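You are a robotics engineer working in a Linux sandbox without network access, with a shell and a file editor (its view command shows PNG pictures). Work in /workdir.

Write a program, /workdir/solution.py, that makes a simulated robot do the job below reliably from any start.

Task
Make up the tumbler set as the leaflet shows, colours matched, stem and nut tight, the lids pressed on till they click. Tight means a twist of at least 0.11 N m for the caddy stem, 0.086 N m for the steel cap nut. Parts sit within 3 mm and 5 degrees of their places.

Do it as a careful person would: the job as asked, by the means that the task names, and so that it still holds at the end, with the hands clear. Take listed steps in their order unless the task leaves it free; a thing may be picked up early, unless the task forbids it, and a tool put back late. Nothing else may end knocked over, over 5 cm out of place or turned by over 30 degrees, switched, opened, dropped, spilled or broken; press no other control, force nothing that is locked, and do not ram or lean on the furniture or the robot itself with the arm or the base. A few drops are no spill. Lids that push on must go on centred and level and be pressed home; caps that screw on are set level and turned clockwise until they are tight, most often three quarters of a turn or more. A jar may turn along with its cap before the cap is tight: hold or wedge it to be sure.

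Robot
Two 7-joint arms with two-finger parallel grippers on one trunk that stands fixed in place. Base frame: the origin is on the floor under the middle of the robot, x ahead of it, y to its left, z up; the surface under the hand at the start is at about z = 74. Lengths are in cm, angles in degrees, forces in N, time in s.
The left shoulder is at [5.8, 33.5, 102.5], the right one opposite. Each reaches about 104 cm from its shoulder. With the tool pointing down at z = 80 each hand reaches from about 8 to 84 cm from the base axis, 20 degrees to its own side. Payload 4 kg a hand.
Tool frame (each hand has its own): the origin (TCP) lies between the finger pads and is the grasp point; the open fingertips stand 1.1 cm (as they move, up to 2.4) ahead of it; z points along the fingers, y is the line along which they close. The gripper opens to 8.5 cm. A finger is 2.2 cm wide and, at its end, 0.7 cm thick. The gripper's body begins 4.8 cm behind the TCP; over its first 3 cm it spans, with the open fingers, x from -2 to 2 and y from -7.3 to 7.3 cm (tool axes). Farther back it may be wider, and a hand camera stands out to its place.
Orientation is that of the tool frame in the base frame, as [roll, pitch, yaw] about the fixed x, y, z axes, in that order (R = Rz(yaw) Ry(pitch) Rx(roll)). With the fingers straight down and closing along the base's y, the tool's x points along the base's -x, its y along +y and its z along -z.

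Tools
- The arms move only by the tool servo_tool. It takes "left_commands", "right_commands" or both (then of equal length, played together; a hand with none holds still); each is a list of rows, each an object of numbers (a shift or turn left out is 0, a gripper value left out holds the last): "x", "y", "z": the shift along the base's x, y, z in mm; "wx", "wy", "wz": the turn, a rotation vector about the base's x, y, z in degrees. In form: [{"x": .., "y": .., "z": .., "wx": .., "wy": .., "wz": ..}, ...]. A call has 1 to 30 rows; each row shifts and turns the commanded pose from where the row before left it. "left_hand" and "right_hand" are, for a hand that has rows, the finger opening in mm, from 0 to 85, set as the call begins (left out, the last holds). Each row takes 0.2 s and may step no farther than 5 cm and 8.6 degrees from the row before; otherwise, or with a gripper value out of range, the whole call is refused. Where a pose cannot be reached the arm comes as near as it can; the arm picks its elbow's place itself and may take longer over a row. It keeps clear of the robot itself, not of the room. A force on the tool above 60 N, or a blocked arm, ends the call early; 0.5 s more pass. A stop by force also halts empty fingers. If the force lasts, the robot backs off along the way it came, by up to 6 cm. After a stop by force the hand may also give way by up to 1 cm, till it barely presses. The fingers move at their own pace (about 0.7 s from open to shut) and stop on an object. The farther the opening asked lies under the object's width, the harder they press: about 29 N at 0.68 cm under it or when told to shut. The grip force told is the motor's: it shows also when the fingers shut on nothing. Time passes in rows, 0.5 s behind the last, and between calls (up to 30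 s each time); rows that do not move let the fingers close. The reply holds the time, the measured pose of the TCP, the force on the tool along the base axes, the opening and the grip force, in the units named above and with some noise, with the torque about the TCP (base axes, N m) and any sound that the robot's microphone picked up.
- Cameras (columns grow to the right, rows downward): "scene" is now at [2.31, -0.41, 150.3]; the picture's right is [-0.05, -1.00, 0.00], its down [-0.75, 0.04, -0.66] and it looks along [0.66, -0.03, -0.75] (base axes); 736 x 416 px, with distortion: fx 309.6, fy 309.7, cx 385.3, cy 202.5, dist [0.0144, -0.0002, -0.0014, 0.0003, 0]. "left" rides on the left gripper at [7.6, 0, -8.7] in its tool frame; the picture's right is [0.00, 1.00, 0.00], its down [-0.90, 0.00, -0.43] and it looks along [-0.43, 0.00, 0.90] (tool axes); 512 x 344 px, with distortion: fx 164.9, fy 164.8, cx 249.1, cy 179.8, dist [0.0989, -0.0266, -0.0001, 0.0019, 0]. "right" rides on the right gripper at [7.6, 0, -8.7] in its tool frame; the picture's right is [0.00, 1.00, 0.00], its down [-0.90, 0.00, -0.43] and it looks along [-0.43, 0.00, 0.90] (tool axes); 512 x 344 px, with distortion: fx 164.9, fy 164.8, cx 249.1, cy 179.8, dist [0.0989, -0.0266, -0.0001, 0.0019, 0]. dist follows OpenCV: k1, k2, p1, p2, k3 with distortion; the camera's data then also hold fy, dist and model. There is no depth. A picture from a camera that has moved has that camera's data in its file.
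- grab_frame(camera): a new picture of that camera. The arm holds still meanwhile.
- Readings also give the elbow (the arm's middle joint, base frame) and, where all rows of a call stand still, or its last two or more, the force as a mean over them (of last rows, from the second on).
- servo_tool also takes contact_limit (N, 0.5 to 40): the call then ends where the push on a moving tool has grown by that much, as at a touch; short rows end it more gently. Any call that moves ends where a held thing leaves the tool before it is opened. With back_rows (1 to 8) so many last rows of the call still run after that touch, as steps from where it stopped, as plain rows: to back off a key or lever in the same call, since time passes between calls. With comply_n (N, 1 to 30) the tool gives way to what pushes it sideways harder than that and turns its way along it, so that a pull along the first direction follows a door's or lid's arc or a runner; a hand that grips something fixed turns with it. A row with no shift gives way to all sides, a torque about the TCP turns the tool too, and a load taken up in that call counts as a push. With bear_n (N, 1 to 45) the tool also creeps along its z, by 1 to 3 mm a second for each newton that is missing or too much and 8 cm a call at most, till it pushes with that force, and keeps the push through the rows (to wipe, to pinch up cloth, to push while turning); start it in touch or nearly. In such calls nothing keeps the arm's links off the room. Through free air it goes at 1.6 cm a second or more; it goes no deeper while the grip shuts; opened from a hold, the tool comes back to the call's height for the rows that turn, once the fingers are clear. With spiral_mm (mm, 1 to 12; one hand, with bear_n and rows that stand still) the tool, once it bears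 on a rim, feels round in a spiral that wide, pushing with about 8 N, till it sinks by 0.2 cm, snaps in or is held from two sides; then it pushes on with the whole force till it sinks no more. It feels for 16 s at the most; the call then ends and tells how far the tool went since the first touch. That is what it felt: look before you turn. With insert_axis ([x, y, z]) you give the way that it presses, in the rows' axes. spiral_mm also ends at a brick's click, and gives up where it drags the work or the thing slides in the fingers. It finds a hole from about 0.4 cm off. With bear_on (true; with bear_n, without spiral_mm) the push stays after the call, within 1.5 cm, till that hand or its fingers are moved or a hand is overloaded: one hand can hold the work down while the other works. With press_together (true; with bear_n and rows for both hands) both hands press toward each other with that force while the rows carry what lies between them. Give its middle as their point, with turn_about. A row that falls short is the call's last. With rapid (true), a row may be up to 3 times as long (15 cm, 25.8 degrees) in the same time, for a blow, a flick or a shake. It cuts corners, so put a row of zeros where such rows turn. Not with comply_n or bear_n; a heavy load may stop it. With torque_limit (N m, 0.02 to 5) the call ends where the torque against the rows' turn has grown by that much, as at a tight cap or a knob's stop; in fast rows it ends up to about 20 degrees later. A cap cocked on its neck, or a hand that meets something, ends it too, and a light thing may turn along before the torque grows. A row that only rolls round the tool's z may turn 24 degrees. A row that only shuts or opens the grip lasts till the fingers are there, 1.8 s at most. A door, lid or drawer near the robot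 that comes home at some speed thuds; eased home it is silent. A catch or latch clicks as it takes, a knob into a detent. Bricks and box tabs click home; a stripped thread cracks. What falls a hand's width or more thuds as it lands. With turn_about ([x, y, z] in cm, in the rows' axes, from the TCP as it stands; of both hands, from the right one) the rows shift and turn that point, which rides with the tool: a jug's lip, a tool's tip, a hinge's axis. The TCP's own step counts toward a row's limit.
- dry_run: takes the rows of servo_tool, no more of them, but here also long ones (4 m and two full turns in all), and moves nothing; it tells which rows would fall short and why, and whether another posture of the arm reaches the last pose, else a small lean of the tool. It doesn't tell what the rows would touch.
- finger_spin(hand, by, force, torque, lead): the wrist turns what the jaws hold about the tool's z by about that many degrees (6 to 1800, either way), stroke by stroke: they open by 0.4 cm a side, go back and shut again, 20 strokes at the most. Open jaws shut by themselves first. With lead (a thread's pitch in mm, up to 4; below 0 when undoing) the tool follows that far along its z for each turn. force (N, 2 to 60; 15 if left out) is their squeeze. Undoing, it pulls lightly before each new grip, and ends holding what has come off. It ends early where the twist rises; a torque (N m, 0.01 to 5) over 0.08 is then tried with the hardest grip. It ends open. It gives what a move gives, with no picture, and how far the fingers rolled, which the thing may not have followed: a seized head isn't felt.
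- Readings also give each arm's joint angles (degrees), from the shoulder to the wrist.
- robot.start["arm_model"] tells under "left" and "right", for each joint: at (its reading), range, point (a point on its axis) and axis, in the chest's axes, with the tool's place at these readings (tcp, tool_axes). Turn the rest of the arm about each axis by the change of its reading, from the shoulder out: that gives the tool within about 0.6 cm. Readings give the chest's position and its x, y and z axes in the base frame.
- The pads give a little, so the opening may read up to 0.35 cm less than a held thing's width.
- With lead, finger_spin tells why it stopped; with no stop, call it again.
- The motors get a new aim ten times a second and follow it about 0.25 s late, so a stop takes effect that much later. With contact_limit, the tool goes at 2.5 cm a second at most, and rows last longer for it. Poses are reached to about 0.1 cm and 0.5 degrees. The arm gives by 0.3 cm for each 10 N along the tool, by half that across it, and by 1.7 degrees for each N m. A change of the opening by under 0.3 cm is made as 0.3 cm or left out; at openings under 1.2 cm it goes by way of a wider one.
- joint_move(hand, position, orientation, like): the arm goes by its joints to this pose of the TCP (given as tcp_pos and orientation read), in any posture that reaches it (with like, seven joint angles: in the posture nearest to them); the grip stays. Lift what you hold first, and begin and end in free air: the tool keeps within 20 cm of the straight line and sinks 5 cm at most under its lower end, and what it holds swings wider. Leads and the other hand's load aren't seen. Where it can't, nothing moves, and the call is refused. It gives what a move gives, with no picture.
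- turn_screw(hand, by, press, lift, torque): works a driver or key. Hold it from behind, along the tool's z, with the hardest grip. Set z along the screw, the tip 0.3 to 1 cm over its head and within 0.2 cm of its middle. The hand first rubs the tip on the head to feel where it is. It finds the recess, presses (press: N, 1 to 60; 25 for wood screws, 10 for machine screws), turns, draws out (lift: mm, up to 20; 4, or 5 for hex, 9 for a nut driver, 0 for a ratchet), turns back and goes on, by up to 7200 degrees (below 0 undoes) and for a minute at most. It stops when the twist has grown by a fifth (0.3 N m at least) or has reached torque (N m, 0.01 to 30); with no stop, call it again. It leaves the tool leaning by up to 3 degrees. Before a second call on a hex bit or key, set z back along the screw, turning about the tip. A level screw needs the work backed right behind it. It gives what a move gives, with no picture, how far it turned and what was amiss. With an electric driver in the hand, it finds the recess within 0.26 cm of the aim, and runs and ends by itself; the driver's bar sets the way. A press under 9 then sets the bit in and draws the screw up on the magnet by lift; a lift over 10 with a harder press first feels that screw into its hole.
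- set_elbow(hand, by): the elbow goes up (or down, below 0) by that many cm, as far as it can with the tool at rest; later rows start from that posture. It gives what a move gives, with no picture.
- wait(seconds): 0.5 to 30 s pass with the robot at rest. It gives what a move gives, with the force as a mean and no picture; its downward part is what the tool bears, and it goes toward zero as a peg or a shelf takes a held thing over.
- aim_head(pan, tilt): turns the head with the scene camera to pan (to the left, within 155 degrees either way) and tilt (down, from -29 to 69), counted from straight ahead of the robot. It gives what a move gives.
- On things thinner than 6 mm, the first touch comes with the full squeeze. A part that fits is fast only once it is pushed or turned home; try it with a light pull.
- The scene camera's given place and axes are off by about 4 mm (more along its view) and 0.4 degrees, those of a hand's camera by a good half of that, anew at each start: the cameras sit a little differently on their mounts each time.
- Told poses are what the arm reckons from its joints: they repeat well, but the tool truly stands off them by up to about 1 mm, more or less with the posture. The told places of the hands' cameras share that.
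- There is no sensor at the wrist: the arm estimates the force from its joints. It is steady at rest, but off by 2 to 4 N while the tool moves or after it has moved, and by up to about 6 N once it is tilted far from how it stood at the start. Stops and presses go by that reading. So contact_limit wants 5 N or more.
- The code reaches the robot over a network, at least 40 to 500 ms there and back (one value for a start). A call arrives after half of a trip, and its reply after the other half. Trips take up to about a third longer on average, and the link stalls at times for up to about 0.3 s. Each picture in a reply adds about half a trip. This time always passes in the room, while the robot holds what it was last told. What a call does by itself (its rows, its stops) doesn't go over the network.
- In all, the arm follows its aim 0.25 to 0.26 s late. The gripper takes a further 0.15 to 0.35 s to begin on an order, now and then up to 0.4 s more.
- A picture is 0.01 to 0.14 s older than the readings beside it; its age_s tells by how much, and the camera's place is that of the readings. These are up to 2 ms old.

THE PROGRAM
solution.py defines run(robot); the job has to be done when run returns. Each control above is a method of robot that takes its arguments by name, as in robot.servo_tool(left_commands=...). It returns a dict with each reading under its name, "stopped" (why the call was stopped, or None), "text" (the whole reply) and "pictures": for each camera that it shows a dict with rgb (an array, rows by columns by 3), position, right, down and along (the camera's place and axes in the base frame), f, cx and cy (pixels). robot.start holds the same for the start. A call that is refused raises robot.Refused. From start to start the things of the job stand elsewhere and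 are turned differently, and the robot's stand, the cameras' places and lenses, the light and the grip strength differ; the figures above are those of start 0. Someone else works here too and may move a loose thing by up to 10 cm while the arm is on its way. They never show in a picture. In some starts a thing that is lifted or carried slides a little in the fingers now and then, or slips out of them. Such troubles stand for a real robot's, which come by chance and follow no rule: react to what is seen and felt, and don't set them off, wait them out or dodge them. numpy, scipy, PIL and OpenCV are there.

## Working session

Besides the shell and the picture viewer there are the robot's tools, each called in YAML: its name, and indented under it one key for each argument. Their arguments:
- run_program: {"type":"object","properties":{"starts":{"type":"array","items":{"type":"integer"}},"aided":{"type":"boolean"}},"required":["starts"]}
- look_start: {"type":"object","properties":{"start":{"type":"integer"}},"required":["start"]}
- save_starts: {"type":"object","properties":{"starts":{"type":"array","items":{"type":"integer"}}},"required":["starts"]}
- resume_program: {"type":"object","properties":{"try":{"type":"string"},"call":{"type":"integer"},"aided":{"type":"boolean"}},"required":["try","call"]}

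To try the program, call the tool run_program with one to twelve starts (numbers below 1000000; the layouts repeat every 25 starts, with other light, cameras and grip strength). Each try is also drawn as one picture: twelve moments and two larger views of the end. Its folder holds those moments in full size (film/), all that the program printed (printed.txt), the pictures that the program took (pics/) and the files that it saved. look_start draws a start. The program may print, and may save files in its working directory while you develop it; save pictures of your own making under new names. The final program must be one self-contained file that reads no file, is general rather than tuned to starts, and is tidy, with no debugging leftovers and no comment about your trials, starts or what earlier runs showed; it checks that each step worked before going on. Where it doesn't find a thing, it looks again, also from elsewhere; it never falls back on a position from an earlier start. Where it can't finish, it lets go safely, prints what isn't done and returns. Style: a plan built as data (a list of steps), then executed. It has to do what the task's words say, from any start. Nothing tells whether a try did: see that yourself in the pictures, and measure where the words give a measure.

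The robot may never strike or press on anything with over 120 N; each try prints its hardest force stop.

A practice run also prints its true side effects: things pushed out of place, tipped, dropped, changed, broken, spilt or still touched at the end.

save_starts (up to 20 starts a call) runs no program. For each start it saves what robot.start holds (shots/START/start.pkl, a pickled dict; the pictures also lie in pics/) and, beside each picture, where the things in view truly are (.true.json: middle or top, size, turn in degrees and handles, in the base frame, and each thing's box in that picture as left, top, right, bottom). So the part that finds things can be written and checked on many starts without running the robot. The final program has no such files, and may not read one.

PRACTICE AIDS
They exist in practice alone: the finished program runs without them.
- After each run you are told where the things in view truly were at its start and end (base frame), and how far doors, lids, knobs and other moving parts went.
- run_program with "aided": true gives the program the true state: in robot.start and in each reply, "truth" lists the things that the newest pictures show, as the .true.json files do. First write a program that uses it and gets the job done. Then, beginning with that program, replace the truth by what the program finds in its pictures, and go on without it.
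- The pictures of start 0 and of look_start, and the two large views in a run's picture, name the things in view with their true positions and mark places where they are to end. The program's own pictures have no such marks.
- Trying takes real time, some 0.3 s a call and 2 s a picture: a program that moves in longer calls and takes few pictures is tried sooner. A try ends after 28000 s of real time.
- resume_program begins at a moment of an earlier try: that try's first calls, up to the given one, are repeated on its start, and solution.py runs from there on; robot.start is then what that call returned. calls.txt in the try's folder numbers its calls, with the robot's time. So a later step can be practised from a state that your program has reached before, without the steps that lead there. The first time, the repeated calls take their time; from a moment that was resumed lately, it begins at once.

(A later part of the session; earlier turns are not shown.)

```bash
cd /workdir; cat src/10_head.py; cat src/70_plan.py
```

```text
"""Make up the tumbler set: stem, grip, nut, boots, tumblers, lids and straws, in the leaflet's order.

Lengths are in cm, angles in degrees, forces in N; places are in the base frame unless said otherwise.
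"""
import math
from copy import copy
from dataclasses import dataclass, field, replace
from functools import cache
from itertools import islice, permutations, product

import cv2
import numpy as np
from scipy.ndimage import binary_erosion, binary_fill_holes, gaussian_filter1d
from scipy.sparse.csgraph import dijkstra
from scipy.spatial.transform import Rotation

# ----------------------------------------------------------------------------------------------
# What the kit and the robot measure
# ----------------------------------------------------------------------------------------------

TABLE = 74.0
TABLE_FRONT, LEAFLET_FRONT, TABLE_HALF = 45.0, 83.5, 60.0
TRAY_FLOOR = TABLE + 0.6
TRAY_RIM = TABLE + 1.25
TRAY_HALF = np.array([15.2, 14.2])
CADDY_TOP = TABLE + 2.2
CADDY_HALF = 8.5
WELLS = 4.4 * np.array([[1, 1, 0], [1, -1, 0], [-1, -1, 0], [-1, 1, 0]])
WELL_RADIUS, WELL_DEPTH, RING_RADIUS = 2.55, 1.0, 3.17
STUD_HEIGHT = 1.1
COLOURS = ("purple", "green", "orange", "teal")
UP = np.array([0.0, 0.0, 1.0])


@dataclass(frozen=True)
class Shape:
    """A round part: its sections (radius, bottom, top) and the circles (radius, height) that show as edges.

    `bore` is the inner radius of a cup that is shallow enough for its floor to show.
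    """
    sections: tuple
    circles: tuple = ()
    bore: float = 0.0

    @property
    def radius(self):
        return max(section[0] for section in self.sections)

    @property
    def height(self):
        return self.sections[-1][2]

    @property
    def slender(self):
        return self.height > 8 * self.radius

    def resting(self, place, azimuth, tilt):
        """The pose in which the shape touches down on a place while it is tilted toward an azimuth."""
        rot = turn(UP * azimuth) @ turn([0, tilt, 0])
        axis = rot[:, 2]
        lowest = min(z * axis[2] - radius * flat(axis) for radius, *ends in self.sections for z in ends)
        return Pose(place - lowest * UP - axis * [1, 1, 0] * self.height / 2, rot)


SHAPES = {
    "stem": Shape(((0.88, 0, 15.0), (0.25, 15.0, 17.9)), ((0.88, 0), (0.88, 15.0), (0.22, 17.9))),
    "grip": Shape(((2.2, 0, 1.8),), ((0.33, 0), (2.2, 0.06), (2.19, 1.78), (0.33, 1.78))),
    "nut": Shape(((0.93, 0, 1.25), (0.8, 1.25, 1.65), (0.35, 1.65, 1.88)), ((0.3, 0), (0.95, 0), (0.81, 1.65))),
    "boot": Shape(((2.5, 0, 2.6),), ((2.5, 0.26), (2.48, 2.57), (2.13, 2.57), (2.12, 0.4)), bore=2.13),
    "tumbler": Shape(((2.1, 0, 9.5),), ((2.1, 0.3), (1.79, 9.47))),
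    "lid": Shape(((1.75, 0, 0.7), (2.2, 0.7, 1.7)),
                 ((0.42, 0), (1.72, 0.03), (2.2, 0.83), (2.17, 1.68), (0.42, 1.68))),
    "straw": Shape(((0.4, 0, 11.6), (0.6, 11.6, 14.2)), ((0.4, 0), (0.6, 11.6), (0.6, 14.2), (0.3, 14.2))),
    "holder": Shape(((1.1, 0, 3.4),), ((1.1, 0), (1.1, 3.4))),
    "pin": Shape(((0.35, 0, 1.1),)),
}
CUPS = ("boot", "tumbler")
SNUG = ("boot", "tumbler", "lid")  # once fitted, these have so little play that they tell where the caddy is

# Hue, saturation and brightness (as a multiple of the table's) after white balance.
TINTS = {
    "purple": ((255, 305), (0.22, 2), (0.2, 9)),
    "green": ((78, 135), (0.22, 2), (0.2, 9)),
    "teal": ((158, 198), (0.24, 2), (0.2, 9)),
    "orange": ((12, 35), (0.56, 2), (0.3, 9)),
    "brown": ((8, 29), (0.28, 0.7), (0.25, 1.45)),
    "wood": ((29, 52), (0.26, 0.8), (0.5, 9)),
}


class Trouble(Exception):
    """A step did not work out; it may be tried again."""


def turn(vector):
    """The rotation matrix of a rotation vector in degrees."""
    return Rotation.from_rotvec(vector, degrees=True).as_matrix()


def unit(vector):
    return vector / np.maximum(np.linalg.norm(vector, axis=-1, keepdims=True), 1e-9)


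def angle_between(first, second):
    return math.degrees(math.acos(min(max(unit(first) @ unit(second), -1), 1)))


def bearing_of(vector):
    return math.degrees(math.atan2(vector[1], vector[0]))


def wrap(angle):
    return (angle + 180.0) % 360.0 - 180.0


def flat(vector):
    """The horizontal length of a vector, or of each of many."""
    return np.linalg.norm(np.asarray(vector)[..., :2], axis=-1)


def ring(count):
    """Horizontal unit vectors spread evenly round a circle."""
    angles = (np.arange(count) + 0.5) * 2 * math.pi / count
    return np.stack([np.cos(angles), np.sin(angles), np.zeros(count)], axis=1)


def grid(*axes):
    return np.stack(np.meshgrid(*axes, indexing="ij"), axis=-1).reshape(-1, len(axes))


def steps(half, step):
    """Evenly spaced values from about -half to half, zero among them."""
    count = int(round(half / step))
    return np.arange(-count, count + 1) * step


def tip_reach(width):
    """How far the fingertips stand ahead of the TCP at an opening."""
    return 1.1 + 0.94 * (math.sqrt(5.715 ** 2 - (width / 2 - 0.5) ** 2) - 4.31)


def hand_boxes(width):
    """The gripper at an opening, as boxes (lower corner, upper corner) in the tool frame."""
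    half, tip = width / 2, tip_reach(width)
    finger = [((-1.1, half, tip - 1.5), (1.1, half + 0.8, tip)),
              ((-1.1, half, tip - 3.8), (1.1, half + 1.2, tip - 1.5)),
              ((-1.8, half - 0.2, tip - 5.2), (1.8, half + 3.2, tip - 3.8)),
              ((-2.0, max(half - 1.6, 0), -7.8), (2.0, min(half + 4.4, 7.3), tip - 5.2))]
    mirrored = [((lo[0], -hi[1], lo[2]), (hi[0], -lo[1], hi[2])) for lo, hi in finger]
    body = [((-2.0, -3.6, -7.8), (2.0, 3.6, -4.8)),
            ((-2.0, -7.3, -10.3), (2.0, 7.3, -6.8)),
            ((-5.9, -2.3, -12.2), (-3.0, 2.3, -8.3)),
            ((-3.8, -2.2, -22.0), (3.8, 2.2, -10.2)),
            ((-2.2, -3.8, -22.0), (2.2, 3.8, -10.2)),
            ((-4.8, -6.0, -36.0), (4.8, 6.0, -21.0)),
            ((3.0, -4.7, -17.5), (8.5, 4.7, -13.5)),
            ((5.7, -2.3, -11.8), (10.4, 2.3, -7.8))]
    return np.array(finger + mirrored + body, float)


def hand_corners(width):
    return hand_boxes(width)[:, grid([0, 1], [0, 1], [0, 1]), [0, 1, 2]].reshape(-1, 3)


@dataclass
class Pose:
    pos: np.ndarray
    rot: np.ndarray = field(default_factory=lambda: np.eye(3))

    @property
    def axis(self):
        return self.rot[:, 2]

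    @property
    def tilt(self):
        return angle_between(self.axis, UP)

    @property
    def yaw(self):
        return bearing_of(self.rot[:, 0])

    def tilt_toward(self, azimuth):
        return math.degrees(math.atan2(self.axis @ turn(UP * azimuth)[:, 0], self.axis[2]))

    def place(self, local):
        return np.asarray(local, float) @ self.rot.T + self.pos

    def local(self, points):
        return (np.asarray(points, float) - self.pos) @ self.rot

    def inverse(self):
        return Pose(-self.pos @ self.rot, self.rot.T)

    def shifted(self, by):
        return Pose(self.pos + by, self.rot)

    def __matmul__(self, other):
        return Pose(self.place(other.pos), self.rot @ other.rot)


@dataclass(eq=False)
class Part:
    """A round part; its pose has the origin in the middle of its foot and z along its axis.

    In a grip, `squash` is the share of its width that is left along its y. It is taken to stand upright unless it has
    been `studied` from several sides. On a thread, it has been `turned` by so many degrees.
    """
    kind: str
    colour: str
    pose: Pose = None
    last_seen: np.ndarray = None
    squash: float = 1.0
    studied: bool = False
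    turned: float = 0.0
    clicked: bool = False

    @property
    def shape(self):
        return SHAPES[self.kind]

    @property
    def name(self):
        return f"{self.colour} {self.kind}" if self.colour in COLOURS else self.kind

    @property
    def middle(self):
        return self.pose.place(UP * self.shape.height / 2)

    @property
    def flipped(self):
        """Its pose, end for end."""
        return self.pose @ Pose(UP * self.shape.height, turn([180, 0, 0]))

    def lose(self):
        self.last_seen, self.pose, self.squash, self.studied = self.middle, None, 1.0, False

    def outline(self, eye):
        """Points on the edges that may show from the eye, and their tangents, in the part's frame."""
        points, tangents = [], []
        for radius, height in self.shape.circles:
            spokes = ring(max(12, int(radius * 24)))
            points.append(spokes * radius + UP * height)
            tangents.append(np.cross(UP, spokes))
        bearing = math.atan2(eye[1], eye[0])
        for radius, bottom, top in self.shape.sections:
            if flat(eye) > 1.2 * radius and top - bottom > 0.5:
                heights = np.arange(bottom + 0.2, top - 0.1, 0.3)[:, None]
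                for side in (-1, 1):
                    angle = bearing + side * math.acos(radius / flat(eye))
                    points.append(radius * np.array([math.cos(angle), math.sin(angle), 0]) + UP * heights)
                    tangents.append(UP + 0 * heights)
        points, tangents = np.concatenate(points), np.concatenate(tangents)
        shown = ~self.blocks(points, eye, -0.07)
        return points[shown] * [1, self.squash, 1], tangents[shown] * [1, self.squash, 1]

    def hulls(self, margin):
        """Sets of points whose convex hulls make up the part."""
        return [self.pose.place(np.concatenate([ring(16) * (radius + margin) + UP * z for z in (bottom, top)]))
                for radius, bottom, top in self.shape.sections]

    def skin(self):
        """Points spread over the part's surface, as if it were solid."""
        points = [ring(max(3, int(radius * 8))) * radius + UP * z for radius, bottom, top in self.shape.sections
                  for z in np.linspace(bottom, top, int((top - bottom) / 0.9) + 2)]
        for radius, *ends in self.shape.sections:
            points += [np.vstack([ring(int(radius) * 4) * radius * 0.55, 0 * UP]) + UP * z for z in ends]
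        return self.pose.place(np.concatenate(points))

    def blocks(self, points, eye, margin):
        """Which of the points (in the part's frame) the part hides from the eye."""
        rays = eye - points
        rise = np.where(abs(rays[:, 2]) < 1e-6, 1e-6, rays[:, 2])
        nearest = -np.sum(points[:, :2] * rays[:, :2], axis=1) / np.maximum(flat(rays) ** 2, 1e-9)
        hidden = np.zeros(len(points), bool)
        for radius, bottom, top in self.shape.sections:
            ends = (np.array([[bottom - margin], [top + margin]]) - points[:, 2]) / rise
            first, last = np.maximum(ends.min(axis=0), 0), np.minimum(ends.max(axis=0), 1)
            closest = points + np.minimum(np.maximum(nearest, first), last)[:, None] * rays
            hidden |= (first < last) & (flat(closest) < radius + margin)
        if self.shape.bore and eye[2] > self.shape.height:
            mouth = points + rays * ((self.shape.height - points[:, 2]) / rise)[:, None]
            hidden &= (flat(points) > self.shape.bore) | (flat(mouth) > self.shape.bore - 0.1) | (points[:, 2] < 0.3)
        return hidden


@dataclass(eq=False)
class Caddy:
    """The wooden base and the parts that are fitted to it; its pose has the origin in the middle of its top."""
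    pose: Pose
    colours: tuple = ()
    parts: list = field(default_factory=list)
    missed: bool = False
    colour = "wood"

    @property
    def bands(self):
        rings = [Band(colour, self.pose.place(well + 2.85 * ring(24)), 0.0) for colour, well in zip(self.colours, WELLS)]
        return rings + [Band("wood", self.pose.place(square_outline([CADDY_HALF] * 2, 0.5)), CADDY_TOP - TABLE)]

    def move_to(self, pose):
        change = pose @ self.pose.inverse()
        for part in self.parts:
            part.pose = change @ part.pose
        self.pose = pose

    def outline(self, eye):
        spokes = ring(48)
        points = [well + RING_RADIUS * spokes for well in WELLS]
        tangents = [np.cross(UP, spokes)] * len(WELLS)
        seats = [(part, self.pose.inverse() @ part.pose) for part in self.parts]
        for part, seat in seats:
            if part.kind in SNUG:
                own_points, own_tangents = part.outline(seat.local(eye))
                points.append(seat.place(own_points))
                tangents.append(own_tangents @ seat.rot.T)
        points, tangents = np.concatenate(points), np.concatenate(tangents)
        hidden = self.blocks(points, eye, -0.07)
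        for part, seat in seats:
            hidden |= part.blocks(seat.local(points), seat.local(eye), -0.07 if part.kind in SNUG else 0.15)
        return points[~hidden], tangents[~hidden]

    def hulls(self, margin):
        sides = np.linspace(-1, 1, 5) * (CADDY_HALF + margin)
        return [self.pose.place(grid(sides, sides, [TABLE - CADDY_TOP, 0]))]

    def skin(self):
        return self.pose.place([UP * STUD_HEIGHT])

    @staticmethod
    def blocks(points, eye, margin):
        """Which of the points (in the caddy's frame) lie under its top as seen from the eye."""
        crossing = points + (eye - points) * (-points[:, 2] / (eye[2] - points[:, 2]))[:, None]
        return (points[:, 2] < margin) & (abs(crossing[:, :2]).max(axis=1) < CADDY_HALF + margin)


@dataclass
class Band:
    """A narrow strip of one colour along some points, with a depth under them: a rim, an edge or a ring."""
    colour: str
    points: np.ndarray
    depth: float

    def hulls(self, margin):
        sides = [-0.3 - margin, 0.3 + margin]
        return self.points[:, None] + grid(sides, sides, [-self.depth, 0])


def square_outline(half, step):
    """Points along the sides of a rectangle with these half lengths."""
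    along_x, along_y = np.arange(-half[0], half[0], step), np.arange(-half[1], half[1], step)
    return np.concatenate([grid(along_x, [-half[1], half[1]], [0]), grid([-half[0], half[0]], along_y, [0])])




# ----------------------------------------------------------------------------------------------
# The plan
# ----------------------------------------------------------------------------------------------

@dataclass(frozen=True)
class Step:
    aim: str
    action: object
    arguments: tuple = ()


WELL_NAMES = ("far left", "far right", "near right", "near left")
TRIES = 6


def make_plan():
    plan = [Step("find the kit and draw the caddy near", Job.get_bearings),
            Step("set the stem on its stud", Job.fit, ("stem",)),
            Step("screw the stem tight", Job.screw_down, ("stem",)),
            Step("slide the grip on", Job.fit, ("grip",)),
            Step("set the cap nut on", Job.fit, ("nut",)),
            Step("screw the cap nut tight", Job.screw_down, ("nut",))]
    for kind in ("boot", "tumbler", "lid", "straw"):
        for well, name in enumerate(WELL_NAMES):
            plan.append(Step(f"put the {name} {kind} in", Job.fit, (kind, well)))
            if kind == "lid":
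                plan.append(Step(f"press the {name} lid till it clicks", Job.press_lid, (well,)))
    return plan + [Step("take the hands away", Job.withdraw)]


def carry_out(job, step):
    """Try a step until it works; returns whether it did."""
    for attempt in range(TRIES):
        try:
            if attempt:
                job.recover()
            step.action(job, *step.arguments)
            return True
        except Trouble as trouble:
            print(f"{step.aim}: {trouble}")
    return False


def run(robot):
    job, plan = Job(robot), make_plan()
    for index, step in enumerate(plan):
        if not carry_out(job, step):
            job.bench.caddy.missed = False
            carry_out(job, plan[-1])
            print("Not done:", "; ".join(left.aim for left in plan[index:]))
            return
    print("The tumbler set is made up.")
```

```bash
cd /workdir; cat src/20_vision.py
```

```text
# ----------------------------------------------------------------------------------------------
# Pictures
# ----------------------------------------------------------------------------------------------

class View:
    """One picture with its camera. `mount` corrects the told camera pose; `hand` is (tool pose, opening)."""

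    def __init__(self, picture, mount=None, hand=None, balance=None):
        self.image = picture["rgb"].astype(np.float32)
        left, _, right = np.linalg.svd(np.array([picture["right"], picture["down"], picture["along"]], float).T)
        self.told = Pose(np.array(picture["position"], float), left @ right)
        self.pose = self.told @ mount if mount else self.told
        self.focal = np.array([picture["f"], picture.get("fy", picture["f"])])
        self.centre = np.array([picture["cx"], picture["cy"]])
        self.lens = np.array(picture.get("dist", np.zeros(5)), float)
        self.hand = hand
        self.smooth = cv2.GaussianBlur(self.image, (0, 0), 0.7)
        greys = self.read(self.smooth, grid(np.arange(46.0, 84), np.arange(-55.0, 50), [TABLE]))
        greys = greys[(greys.min(axis=1) > 45) & (np.ptp(greys, axis=1) < 0.3 * greys.max(axis=1))]
        if len(greys) < 20:
            greys = np.full((1, 3), 120.0)
        self.balance = np.median(greys / greys.mean(axis=1, keepdims=True), axis=0) if balance is None else balance
        self.hsv = cv2.cvtColor((self.smooth / self.balance / np.median(greys)).astype(np.float32), cv2.COLOR_RGB2HSV)
        soft = cv2.GaussianBlur(self.image, (0, 0), 1.0)
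        self.slopes = [cv2.Sobel(soft, cv2.CV_32F, 1 - k, k, scale=0.125) for k in (0, 1)]

    @property
    def eye(self):
        return self.pose.pos

    def project(self, points):
        """The pixels of points; those far outside the lens's field land outside the picture."""
        local = self.pose.local(points)
        plane = local[..., :2] / np.maximum(local[..., 2:], 1e-3)
        x, y = plane[..., 0], plane[..., 1]
        square = np.minimum(x * x + y * y, 3.6)
        k1, k2, p1, p2, k3 = self.lens
        radial = 1 + square * (k1 + square * (k2 + square * k3))
        tangential = np.stack([2 * p1 * x * y + p2 * (square + 2 * x * x),
                               2 * p2 * x * y + p1 * (square + 2 * y * y)], axis=-1)
        bent = plane * radial[..., None] + np.where(square[..., None] < 3.6, tangential, 0)
        return np.clip(bent * self.focal + self.centre, -1e4, 1e4)

    @staticmethod
    def sample(image, pixels, method=cv2.INTER_LINEAR):
        """The image's values at an array of pixels."""
        listed = np.asarray(pixels, np.float32).reshape(-1, 2)
        padded = np.concatenate([listed, np.zeros((1024 - len(listed) % 1024, 2), np.float32)])
        values = cv2.remap(image, padded.reshape(-1, 1024, 2), None, method)
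        return values.reshape(-1, *image.shape[2:])[:len(listed)].reshape(pixels.shape[:-1] + image.shape[2:])

    def read(self, image, points):
        return self.sample(image, self.project(points))

    def tint(self, colour):
        """For each pixel, from 0 to 1, how well it has that colour."""
        share = np.ones(self.hsv.shape[:2], np.float32)
        for channel, ((low, high), ramp) in enumerate(zip(TINTS[colour], (5.0, 0.1, 0.15))):
            value = self.hsv[..., channel]
            share *= np.clip(np.minimum(value - low, high - value) / ramp + 0.5, 0, 1)
        return share

    def steel(self):
        """Likewise for steel, which mirrors what is round it: dull, and lighter, darker or paler than its surroundings."""
        vivid, bright = (np.clip(100 * self.hsv[..., channel], 0, 255).astype(np.uint8) for channel in (1, 2))
        usual_vivid, usual_bright = (cv2.medianBlur(layer, 31).astype(np.float32) for layer in (vivid, bright))
        contrast = np.maximum(abs(bright - usual_bright) / (usual_bright + 10), (usual_vivid - vivid) / 100)
        return np.clip((contrast - 0.12) / 0.12, 0, 1) * (vivid < 45)

    def shows(self, points, others=(), margin=0.15):
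        """Which of the points lie in the picture, hidden neither by the gripper nor by the other things."""
        listed = points.reshape(-1, 3)
        pixels = self.project(listed)
        shown = np.all((pixels > 3) & (pixels < np.array(self.image.shape[1::-1]) - 4), axis=1)
        if self.hand:
            tool, width = self.hand
            eye = tool.local(self.eye)
            rays = tool.local(listed) - eye
            rays = np.where(abs(rays) < 1e-6, 1e-6, rays)
            for low, high in hand_boxes(width)[:-3]:
                first, second = (low - 0.08 - eye) / rays, (high + 0.08 - eye) / rays
                enter, leave = np.minimum(first, second).max(axis=1), np.maximum(first, second).min(axis=1)
                shown &= ~((enter < leave) & (enter < 1.05) & (leave > 0))
        for other in others:
            shown &= ~other.blocks(other.pose.local(listed), other.pose.local(self.eye), margin)
        return shown.reshape(points.shape[:-1])

    def unexplained(self, others, margin=0.3):
        """For each pixel, 1 where it shows neither the gripper nor one of the other things."""
        hulls = [hull for other in others for hull in other.hulls(margin)]
        if self.hand:
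            tool, width = self.hand
            hulls += [tool.place(grid(*np.linspace(low - 0.1, high + 0.1, 4).T))
                      for low, high in hand_boxes(width)[:-5]]
        mask = np.ones(self.image.shape[:2], np.float32)
        for hull in hulls:
            hull = hull[self.pose.local(hull)[:, 2] > 1.0]
            if len(hull) > 2:
                cv2.fillConvexPoly(mask, cv2.convexHull(np.rint(self.project(hull)).astype(np.int32)), 0.0)
        return mask

    def on_table(self):
        """For each pixel, 1 where it looks at the table in front of the leaflet."""
        along = steps(TABLE_HALF + 10, 2)
        border = np.concatenate([grid([TABLE_FRONT + 0.5], along, [TABLE]), grid([LEAFLET_FRONT], along[::-1], [TABLE])])
        return cv2.fillPoly(np.zeros(self.image.shape[:2], np.float32), [self.project(border).astype(np.int32)], 1.0)

    def without(self, others):
        """The view, blind to the edges within the other things."""
        view = copy(self)
        view.slopes = [slope * self.unexplained(others)[..., None] for slope in self.slopes]
        return view

    def edges(self, thing, pose, others):
        """The visible outline of a thing: points in its own frame, their pixels and the normals there."""
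        points, tangents = thing.outline(pose.local(self.eye))
        shown = self.shows(pose.place(points), others)
        points, tangents = points[shown], tangents[shown]
        pixels = self.project(pose.place(points))
        along = unit(self.project(pose.place(points + 0.01 * tangents)) - pixels)
        return points, pixels, along[:, ::-1] * [1, -1]

    def edge_strength(self, pixels, normals):
        """From 0 to 1, how strong an edge runs through each pixel, across its normal."""
        across = sum(self.sample(slope, pixels) * normals[..., k:k + 1] for k, slope in enumerate(self.slopes))
        strength = np.linalg.norm(across, axis=-1)
        return strength / (strength + 14.0)

    def trace(self, pixels, normals, reach):
        """The strongest edge within reach of each pixel along its normal: where it is, and a weight for it."""
        offsets = steps(reach + 1.5, 0.25)
        profiles = self.sample(self.image, pixels[:, None] + offsets[:, None] * normals[:, None], cv2.INTER_CUBIC)
        slope = 4 * np.linalg.norm(gaussian_filter1d(profiles, 2.4, axis=1, order=1, mode="nearest"), axis=2)
        before, middle, after = slope[:, :-2], slope[:, 1:-1], slope[:, 2:]
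        offsets = offsets[1:-1]
        peaks = (middle > before) & (middle >= after) & (abs(offsets) <= reach)
        merit = peaks * middle * np.exp(-0.5 * (offsets / reach) ** 2)
        best = (np.arange(len(pixels)), merit.argmax(axis=1))
        bend = np.minimum(before[best] - 2 * middle[best] + after[best], -1e-6)
        found = offsets[best[1]] + np.clip(0.125 * (before[best] - after[best]) / bend, -0.25, 0.25)
        return pixels + found[:, None] * normals, np.clip((middle[best] - 5) / 20, 0, 1) * peaks[best]


# ----------------------------------------------------------------------------------------------
# Measuring things by their edges
# ----------------------------------------------------------------------------------------------

@dataclass
class Freedom:
    """How a pose may change: about a pivot in the thing, by shifts and turns along `axes`, with these spreads."""
    spread: tuple
    axes: np.ndarray = field(default_factory=lambda: np.eye(3))
    pivot: np.ndarray = field(default_factory=lambda: np.zeros(3))

    def apply(self, pose, change):
        rot = turn(self.axes @ change[3:]) @ pose.rot
        return Pose(pose.place(self.pivot) + self.axes @ change[:3] - rot @ self.pivot, rot)


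STANDING = Freedom((2, 2, 0.001, 0.001, 0.001, 0.001))
LYING_FLAT = Freedom((2, 2, 0.001, 0.001, 0.001, 10))


@dataclass
class Fit:
    """A measured pose, with the share of the visible outline that lies on edges and how many points that has."""
    pose: Pose
    support: float
    points: int

    @property
    def good(self):
        return self.support > 0.45 and self.points >= 20


def best_match(views, thing, pose, changes, freedom=STANDING, others=()):
    """Of the given changes to a pose, the pose whose outline lies best on edges, and how well."""
    turns = Rotation.from_rotvec(changes[:, 3:] @ freedom.axes.T, degrees=True).as_matrix()
    total, count = np.zeros(len(changes)), 0
    for view in views:
        points, _, normals = view.edges(thing, pose, others)
        arms = (points - freedom.pivot) @ pose.rot.T
        moved = arms @ turns.transpose(0, 2, 1) + (pose.place(freedom.pivot) + changes[:, :3] @ freedom.axes.T)[:, None]
        total += view.edge_strength(view.project(moved), normals).sum(axis=1)
        count += len(points)
    return freedom.apply(pose, changes[total.argmax()]), total.max() / max(count, 1)


def solve(misfit, weights, values, spread, rounds=4):
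    """Robust least squares of misfits in pixels, with values that are expected near zero."""
    for _ in range(rounds):
        now = misfit(values)
        slopes = np.stack([(misfit(values + 1e-3 * step) - now) / 1e-3 for step in np.eye(len(values))], axis=1)
        trust = weights / (1 + (now / 0.5) ** 2)
        values = values - np.linalg.solve(slopes.T @ (slopes * trust[:, None]) + np.diag(spread ** -2.0),
                                          slopes.T @ (now * trust) + values / spread ** 2)
    return values


class Tracing:
    """The edges that were found near a thing's outline in each of some views, at a pose for each."""

    def __init__(self, views, poses, thing, others, reach):
        self.views, self.outlines, weights = views, [], []
        for view, pose in zip(views, poses):
            points, pixels, normals = view.edges(thing, pose, others)
            found, weight = view.trace(pixels, normals, reach)
            self.outlines.append((points, found, normals))
            weights.append(weight)
        self.weights = np.concatenate(weights)

    def misfit(self, pose):
        return np.concatenate([np.sum((view.project(pose.place(points)) - found) * normals, axis=1)
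                               for view, (points, found, normals) in zip(self.views, self.outlines)])

    def fit(self, pose):
        on_edges = (abs(self.misfit(pose)) < 0.8) & (self.weights > 0.1)
        return Fit(pose, float(on_edges.sum() / max(len(on_edges), 1)), len(on_edges))


def measure(views, thing, start, freedom=STANDING, others=(), search=0.0):
    """Fit a thing's outline to the edges in the views, starting within `search` of a pose."""
    if search:
        near = steps(search, max(0.08, search / 12))
        start = best_match(views, thing, start, grid(near, near, [0], [0], [0], [0]), STANDING, others)[0]
    values = np.zeros(6)
    for reach in (2.5, 1.5, 1.25):
        tracing = Tracing(views, [freedom.apply(start, values)] * len(views), thing, others, reach)
        values = solve(lambda trial: tracing.misfit(freedom.apply(start, trial)), tracing.weights, values,
                       np.array(freedom.spread, float))
    return tracing.fit(freedom.apply(start, values))


def measure_mount(views, caddy):
    """Fit the caddy's pose together with the mount of the camera that took the views, which they take on."""
    def pose_for(values):
        for view in views:
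            view.pose = view.told @ Pose(values[6:9], turn(values[9:]))
        return LYING_FLAT.apply(caddy.pose, values[:6])

    def pose_in(view):
        pose = caddy.pose
        for shift, step, lift, swing in ((2.4, 0.2, steps(1.2, 0.3), [0]), (0.4, 0.1, steps(0.4, 0.2), steps(3, 1))):
            near = steps(shift, step)
            pose = best_match([view], caddy, pose, grid(near, near, lift, [0], [0], swing))[0]
        return measure([view], caddy, pose, Freedom((2, 2, 0.5, 0.5, 0.5, 10))).pose

    poses = [pose_in(view) for view in views]
    values, spread = np.zeros(12), np.array((2, 2, 0.05, 0.05, 0.05, 10) + (0.3, 0.3, 0.5) + (0.4,) * 3)
    for _ in range(3):
        tracing = Tracing(views, poses, caddy, (), 1.5)
        values = solve(lambda trial: tracing.misfit(pose_for(trial)), tracing.weights, values, spread, 8)
        poses = [pose_for(values)] * len(views)
    return tracing.fit(poses[0])


# ----------------------------------------------------------------------------------------------
# Finding things by their colour and size
# ----------------------------------------------------------------------------------------------

WORK_AREA = (np.arange(44.0, 88.0, 0.4), np.arange(-70.0, 62.0, 0.4))


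def from_above(view, layer, height):
    """A map of the work area at a height, read from a layer of the picture."""
    return view.read(layer.astype(np.float32), grid(*WORK_AREA, [height])).reshape(len(WORK_AREA[0]), -1)


def find_square(chart, inside, outside, height, yaws):
    """The level pose at which the chart is high at the inside points and low at the outside points, and its score."""
    size = int(np.linalg.norm(outside, axis=1).max() / 0.4) + 2
    best = (None, 0.0)
    for yaw in yaws:
        kernel = np.zeros((2 * size + 1, 2 * size + 1), np.float32)
        for points, sign in ((inside, 1.0), (outside, -1.0)):
            cells = np.rint((points @ turn(UP * yaw).T)[:, :2] / 0.4).astype(int) + size
            np.add.at(kernel, tuple(cells.T), sign / len(points))
        score = cv2.filter2D(chart, -1, kernel, borderType=cv2.BORDER_CONSTANT)
        row, column = np.unravel_index(score.argmax(), score.shape)
        if score.max() > best[1]:
            best = (Pose(np.array([WORK_AREA[0][row], WORK_AREA[1][column], height]), turn(UP * yaw)), score.max())
    return best


def find_caddy(view):
    """The caddy, or None."""
< truncated lines 287-324 >
..._HALF, axis=1)] = TRAY_FLOOR
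    return heights


def probes(kind):
    """Points (away from the camera, sideways, up) of a standing part: in its colour, beside it, and in its hole."""
    radius, bottom, top = max(SHAPES[kind].sections)
    tall = top - bottom > 3
    heights = np.linspace(bottom + 0.3, top - (2.6 if kind == "tumbler" else 0.3), 8 if tall else 2)
    arc = ring(16)
    near, far = arc[arc[:, 0] < 0], arc[arc[:, 0] > 0]
    inside = [near[1:-1] * (radius - 0.3) + UP * height for height in heights]
    beside = [grid([0], [-radius - 0.5, radius + 0.5], heights), near * (radius + 0.5) + UP * bottom]
    hole = np.zeros((0, 3))
    if kind == "tumbler":
        hole = arc * 1.2 + UP * top
    else:
        inside.append(arc * (radius - 0.3) + UP * top)
        beside.append(far * (radius + 0.5) + UP * top)
    if kind in ("lid", "grip"):
        hole = arc[::4] * 0.12 + UP * (top - 0.1)
    if kind == "boot":
        inside.append(arc * 0.4 + UP * top)
    return np.concatenate(inside), np.concatenate(beside), hole


def glint(view, feet, free):
    """For each foot place, how much it looks like bare steel: a grey highlight, darker all round; NaN if hidden."""
    top = feet + UP * SHAPES["nut"].sections[0][2]
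    layers = np.dstack([view.hsv[..., 2], view.hsv[..., 1], free])
    middle, around = view.read(layers, top), view.read(layers, top[:, None] + 0.85 * ring(10))
    contrast = (middle[:, 0] - around[..., 0].max(axis=1)) / np.maximum(middle[:, 0], 0.3)
    grey = np.clip((0.42 - np.maximum(middle[:, 1], np.median(around[..., 1], axis=1))) / 0.12, 0, 1)
    shown = (middle[:, 2] > 0.9) & (around[..., 2].mean(axis=1) > 0.75)
    return np.where(shown, np.clip(contrast / 0.25, 0, 1.5) * grey, np.nan)


def likeness(view, part, feet, free):
    """For each foot place, how much the free pixels look like the part standing there; NaN where it is hidden."""
    if part.kind == "nut":
        return glint(view, feet, free)
    away = unit((feet - view.eye) * [1, 1, 0])
    frames = np.stack([away, np.cross(UP, away), UP + 0 * away], axis=1)
    layers = np.dstack([view.tint(part.colour) * free, view.hsv[..., 2] * free, free])

    def means(points):
        tint, bright, share = view.read(layers, feet[:, None] + points @ frames).mean(axis=1).T
        return tint / np.maximum(share, 0.01), bright / np.maximum(share, 0.01), share

    inside, beside, hole = probes(part.kind)
    filled, bright, share = means(inside)
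    score = filled - 0.7 * means(beside)[0]
    if part.kind == "tumbler":
        _, in_mouth, mouth_share = means(hole)
        score = np.minimum(score / 0.85, 1) * (0.4 + 0.6 * np.clip((0.7 - in_mouth) / 0.4, 0, 1))
        share = np.minimum(2 * share, mouth_share)
    elif hole.size:
        score *= 0.8 + 0.2 * np.clip(2.5 * (1 - means(hole)[1] / np.maximum(bright, 0.01)), 0, 1)
    return np.where(share > 0.4, score * np.minimum(0.7 + 0.4 * share, 1), np.nan)


def spot(view, part, trays, others, around=None, within=1.2):
    """The pose where the standing part shows best, anywhere or around a place, and its score (NaN if hidden)."""
    free = view.unexplained(others)
    if around is None:
        feet = grid(*WORK_AREA, [TABLE])
    else:
        near = steps(within, 0.2 if within < 3 else 0.3)
        feet = grid(near, near, [0]) + around
    feet[:, 2] = floor_at(feet, trays)
    if len(feet) > 1000 and part.colour in TINTS:
        tint = cv2.blur(view.tint(part.colour) * free, (5, 5))
        _, bottom, top = max(part.shape.sections)
        feet = feet[np.mean([view.read(tint, feet + UP * z) for z in np.linspace(bottom, top, 5)], axis=0) > 0.15]
    elif len(feet) <= 1000 and np.mean(np.isnan(likeness(view, part, feet[::7], free))) > 0.3:
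        return None, math.nan
    scores = likeness(view, part, feet, free) if len(feet) else np.array([np.nan])
    if np.all(np.isnan(scores)):
        return None, math.nan
    return Pose(feet[np.nanargmax(scores)]), float(np.nanmax(scores))


def spot_all(view, parts, trays, others):
    """Find standing parts anywhere in a view, the clearest first; sets their poses and returns those found."""
    found = []
    for needed in (0.85, 0.72, 0.55):
        for part in parts:
            if part not in found:
                pose, score = spot(view, part, trays, list(others) + found)
                if score > needed:
                    part.pose = pose
                    found.append(part)
    return found


# ----------------------------------------------------------------------------------------------
# Finding things that lie in any way
# ----------------------------------------------------------------------------------------------

def colour_chart(view, part, others):
    """For each pixel, how well it has the part's colour, unless one of the other things accounts for that."""
    tint = view.steel() if part.colour == "steel" else view.tint(part.colour)
    if part.colour not in COLOURS:
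        tint = tint * view.on_table()
    others = [other for other in others
              if other.colour == part.colour or not (part.colour in COLOURS or isinstance(other, Caddy))]
    chart = cv2.morphologyEx(tint * view.unexplained(others), cv2.MORPH_CLOSE, np.ones((5, 5)))
    return np.maximum(chart, binary_erosion(binary_fill_holes(chart > 0.5)))


def frames_along(axes):
    """For each unit vector, a rotation matrix that has it as its z."""
    across = unit(np.cross([0.36, 0.48, 0.8], axes))
    return np.stack([np.cross(across, axes), across, axes], axis=-1)


def coloured_faces(part):
    """The height of the middle of a part's coloured body; points on that, from there, and their areas as normals."""
    radius, bottom, top = max(part.shape.sections, key=lambda section: section[0] * (section[2] - section[1]))
    if part.kind == "tumbler":
        bottom, top = bottom + 0.3, top - 0.6
    half, levels = (top - bottom) / 2, math.ceil(2 * math.sqrt((top - bottom) / radius))
    spokes = ring(20)
    points = [spokes * radius + UP * half * level for level in (2 * np.arange(levels) + 1) / levels - 1]
    areas = [spokes * radius * 2 * half / levels] * levels
    for end, share in () if part.kind == "tumbler" else grid([-1, 1], [0.41, 0.71, 0.91]):
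        points.append(spokes * radius * share + UP * end * half)
        areas.append(0 * spokes + UP * end * radius ** 2 / 6)
    return bottom + half, np.concatenate(points), np.concatenate(areas)


def poses_by_colour(views, part, others, around):
    """A few unlike poses near a place in which the part covers most of its colour and least else, each either way up.

    Random poses are bred from the best so far of each slant.
    """
    random, reach = np.random.default_rng(0), max(part.shape.radius, part.shape.height / 2)
    height, points, areas = coloured_faces(part)
    slants = unit(np.concatenate([[UP], ring(6) + UP * 1.7, ring(10) + UP * 0.6, ring(12)[:6]]))
    votes = []
    for view in views:
        against = (1 - colour_chart(view, part, [])) * (0.3 + 0.7 * view.unexplained(others))
        votes.append(cv2.GaussianBlur(colour_chart(view, part, others) - against, (0, 0), 1.5))

    def depth(axes):
        return min(height, part.shape.height - height) * abs(axes[:, 2]) + min(part.shape.sections)[0] * flat(axes)

    def cover(middles, axes):
        frames, total = frames_along(axes).transpose(0, 2, 1), 0.0
        placed, facing = middles[:, None] + points @ frames, areas @ frames
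        for view, vote in zip(views, votes):
            rays = view.eye - placed
            shown = np.maximum(np.sum(facing * rays, axis=2), 0) / np.linalg.norm(rays, axis=2) ** 3
            total += np.sum(shown * view.read(vote, placed), axis=1)
        return total

    axes = unit(random.normal(size=(6000, 3)) * np.array([[1, 1, 1], [1, 1, 0], [0.1, 0.1, 1]])[np.arange(6000) % 3])
    middles = around + random.normal(0, 1, axes.shape) * [1 + reach / 2, 1 + reach / 2, 0.7] + UP * depth(axes)[:, None]
    for scatter in (1.0, 0.7, 0.5, 0.35, 0.25, 0.18, 0.12, 0.08, 0.0):
        middles[:, 2] = np.clip(middles[:, 2], TABLE - 0.3 + depth(axes), around[2] + 3 + depth(axes))
        order = np.argsort(-cover(middles, axes))
        firsts = np.sort(np.unique(abs(axes[order] @ slants.T).argmax(axis=1), return_index=True)[1])
        best = np.repeat(order[np.r_[firsts[:12], :6]], 80) if scatter else order[firsts[:3]]
        middles = middles[best] + random.normal(0, scatter, (len(best), 3))
        axes = unit(axes[best] + random.normal(0, 0.8 * scatter / reach, (len(best), 3)))
    return [Pose(middle - height * axis, frames_along(axis))
            for middle, along in zip(middles, axes) for axis in (along, -along)]


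def poses_by_edges(views, part, place):
    """The few poses in which a slender part that lies level across a place has its outline best on edges, either way round."""
    slides, found = grid([0], steps(CADDY_HALF, 0.2), steps(6, 2), [0], [0], [0]), []
    for azimuth in range(0, 180, 2):
        pose = part.shape.resting(place, azimuth, 90)
        found.append(best_match(views, part, pose, slides, replace(STANDING, axes=pose.rot)))
    parts = [replace(part, pose=pose) for pose, _ in sorted(found, key=lambda entry: -entry[1])[:4]]
    return [pose for lying in parts for pose in (lying.pose, lying.flipped)]


def measure_anyhow(views, part, poses, others):
    """The best fit of a part's outline from any of some rough poses."""
    random, pivot = np.random.default_rng(0), UP * part.shape.height / 2
    swing, fits = 25 / max(pivot[2], part.shape.radius), []
    for pose in poses:
        if pivot[2] > 4 * part.shape.radius:
            slides = grid(steps(0.3, 0.1), steps(0.3, 0.1), steps(pivot[2] * flat(pose.axis), 0.2), [0], [0], [0])
            pose = best_match(views, part, pose, slides, replace(STANDING, axes=pose.rot), others)[0]
        for scale in (1.0, 0.4):
            freedom = Freedom((0.5, 0.5, 0.5, swing, swing, 0.001), pose.rot, pivot)
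            changes = random.normal(size=(1500, 6)) * freedom.spread * scale / 2
            pose = best_match(views, part, pose, changes, freedom, others)[0]
        fits.append(measure(views, part, pose, freedom, others))
        LOG("   any", fits[-1].pose.place(pivot), fits[-1].pose.axis, round(fits[-1].support, 2), fits[-1].points)
    return max(fits, key=lambda fit: fit.points * (fit.support - 0.45))


def at_rest(views, part, fit, floor, others):
    """The fit of a part that rests squarely on a level surface, if that suits the views as well as a free fit; else that."""
    pivot = UP * part.shape.height / 2
    middle, fits = fit.pose.place(pivot), [replace(fit, support=fit.support - 0.08)]
    for swing, tilt in [(0, 0), (0, 180)] + [(swing, 90) for swing in range(0, 360, 180 if part.shape.slender else 30)]:
        pose = part.shape.resting(np.r_[middle[:2], floor], bearing_of(fit.pose.axis) + swing, tilt)
        if abs(pose.place(pivot) - middle)[2] < 0.7:
            fits.append(measure(views, part, pose, replace(LYING_FLAT, pivot=pivot), others, search=0.3))
    best = max(fits, key=lambda each: each.support * min(each.points / max(fit.points, 1) + 0.1, 1))
    return fit if best is fits[0] else best


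def hole_shows(views, pose, shifts, others):
    """For each shift of a nut's pose, the evidence that its hole is there: a black spot in the middle of its foot."""
    points, evidence = pose.place(np.vstack([0 * UP, 0.62 * ring(8)])) + shifts[:, None], np.zeros(len(shifts))
    for view in views:
        squarely = unit(pose.pos - view.eye) @ pose.axis
        if squarely > 0.2:
            bright = view.read(view.hsv[..., 2], points)
            contrast = 1 - bright[:, 0] / np.maximum(np.sort(bright[:, 1:], axis=1)[:, 1], 0.02)
            evidence += view.shows(points[:, 0], others) * min(squarely, 0.6) * (np.clip(contrast, 0, 0.6) - 0.25)
    return evidence


def measure_nut(views, nut, places, others):
    """The best fit of the nut on any of the places, where it rests on its foot, its side or its dome."""
    def merit(fit):
        return fit.support * min(fit.points / 60, 1) + 0.6 * hole_shows(views, fit.pose, np.zeros((1, 3)), others)[0]

    rests = [(0, 0), (0, 180), *grid(range(0, 360, 20), [90]), *grid(range(0, 360, 45), [155])]
    middle, rough = places[len(places) // 2], []
    for azimuth, tilt in rests:
        pose = nut.shape.resting(middle, azimuth, tilt)
        scores = 0.6 * hole_shows(views, pose, places - middle, others)
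        for view in views:
            points, _, normals = view.edges(nut, pose, ())
            pixels = view.project(pose.place(points) + (places - middle)[:, None])
            scores += view.edge_strength(pixels, normals).sum(axis=1) / max(len(points), 1) / len(views)
        rough.append((scores.max() + 0.1 * (tilt == 0), pose.shifted(places[scores.argmax()] - middle)))
    fits = []
    for _, pose in sorted(rough, key=lambda entry: -entry[0])[:12]:
        rocking = Freedom((2, 2, 0.1, 8, 8, 0.001)) if pose.tilt > 120 else LYING_FLAT
        fits.append(measure(views, nut, pose, replace(rocking, pivot=UP * nut.shape.height / 2), others))
        LOG("   nut", fits[-1].pose.place(UP * 0.8), fits[-1].pose.axis, round(fits[-1].support, 2), fits[-1].points, round(merit(fits[-1]), 2))
    return max(fits, key=merit)


def end_facing(view, part):
    """The end of a part that a view looks at (1 for its top, -1 for its foot), its middle, and how squarely it does."""
    end = 1 if (view.eye - part.middle) @ part.pose.axis > 0 else -1
    middle = part.middle + end * part.pose.axis * part.shape.height / 2
    return end, middle, end * unit(view.eye - middle) @ part.pose.axis


def top_is_open(views, part, others):
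    """The evidence that a cup's mouth is where its pose has it: a mouth is darker than its rim, a bottom is not."""
    evidence, radius = 0.0, part.shape.radius
    inside = np.concatenate([ring(16) * share * radius for share in (0.2, 0.4, 0.55, 0.7)])
    for view in views:
        end, middle, squarely = end_facing(view, part)
        hollow, rim = (middle + points @ part.pose.rot.T for points in (inside, ring(32) * (radius - 0.2)))
        hollow, rim = (view.read(view.hsv[..., 2], points)[view.shows(points, others)] for points in (hollow, rim))
        if squarely > 0.25 and len(hollow) > 32 and len(rim) > 12:
            evidence += end * squarely ** 2 * np.clip(0.62 - np.percentile(hollow, 12) / np.median(rim), -0.3, 0.3)
    return evidence


def colour_share(view, part, others):
    """How much of the part's body, as far as that would show, has its colour; NaN if next to nothing would show."""
    height, points, areas = coloured_faces(part)
    points = part.pose.place(points + UP * height)
    weights = np.maximum(np.sum(areas @ part.pose.rot.T * unit(view.eye - points), axis=1), 0) * view.shows(points, others)
    if weights.sum() < 0.8:
        return math.nan
    return np.average(view.read(colour_chart(view, part, []), points), weights=weights)
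```

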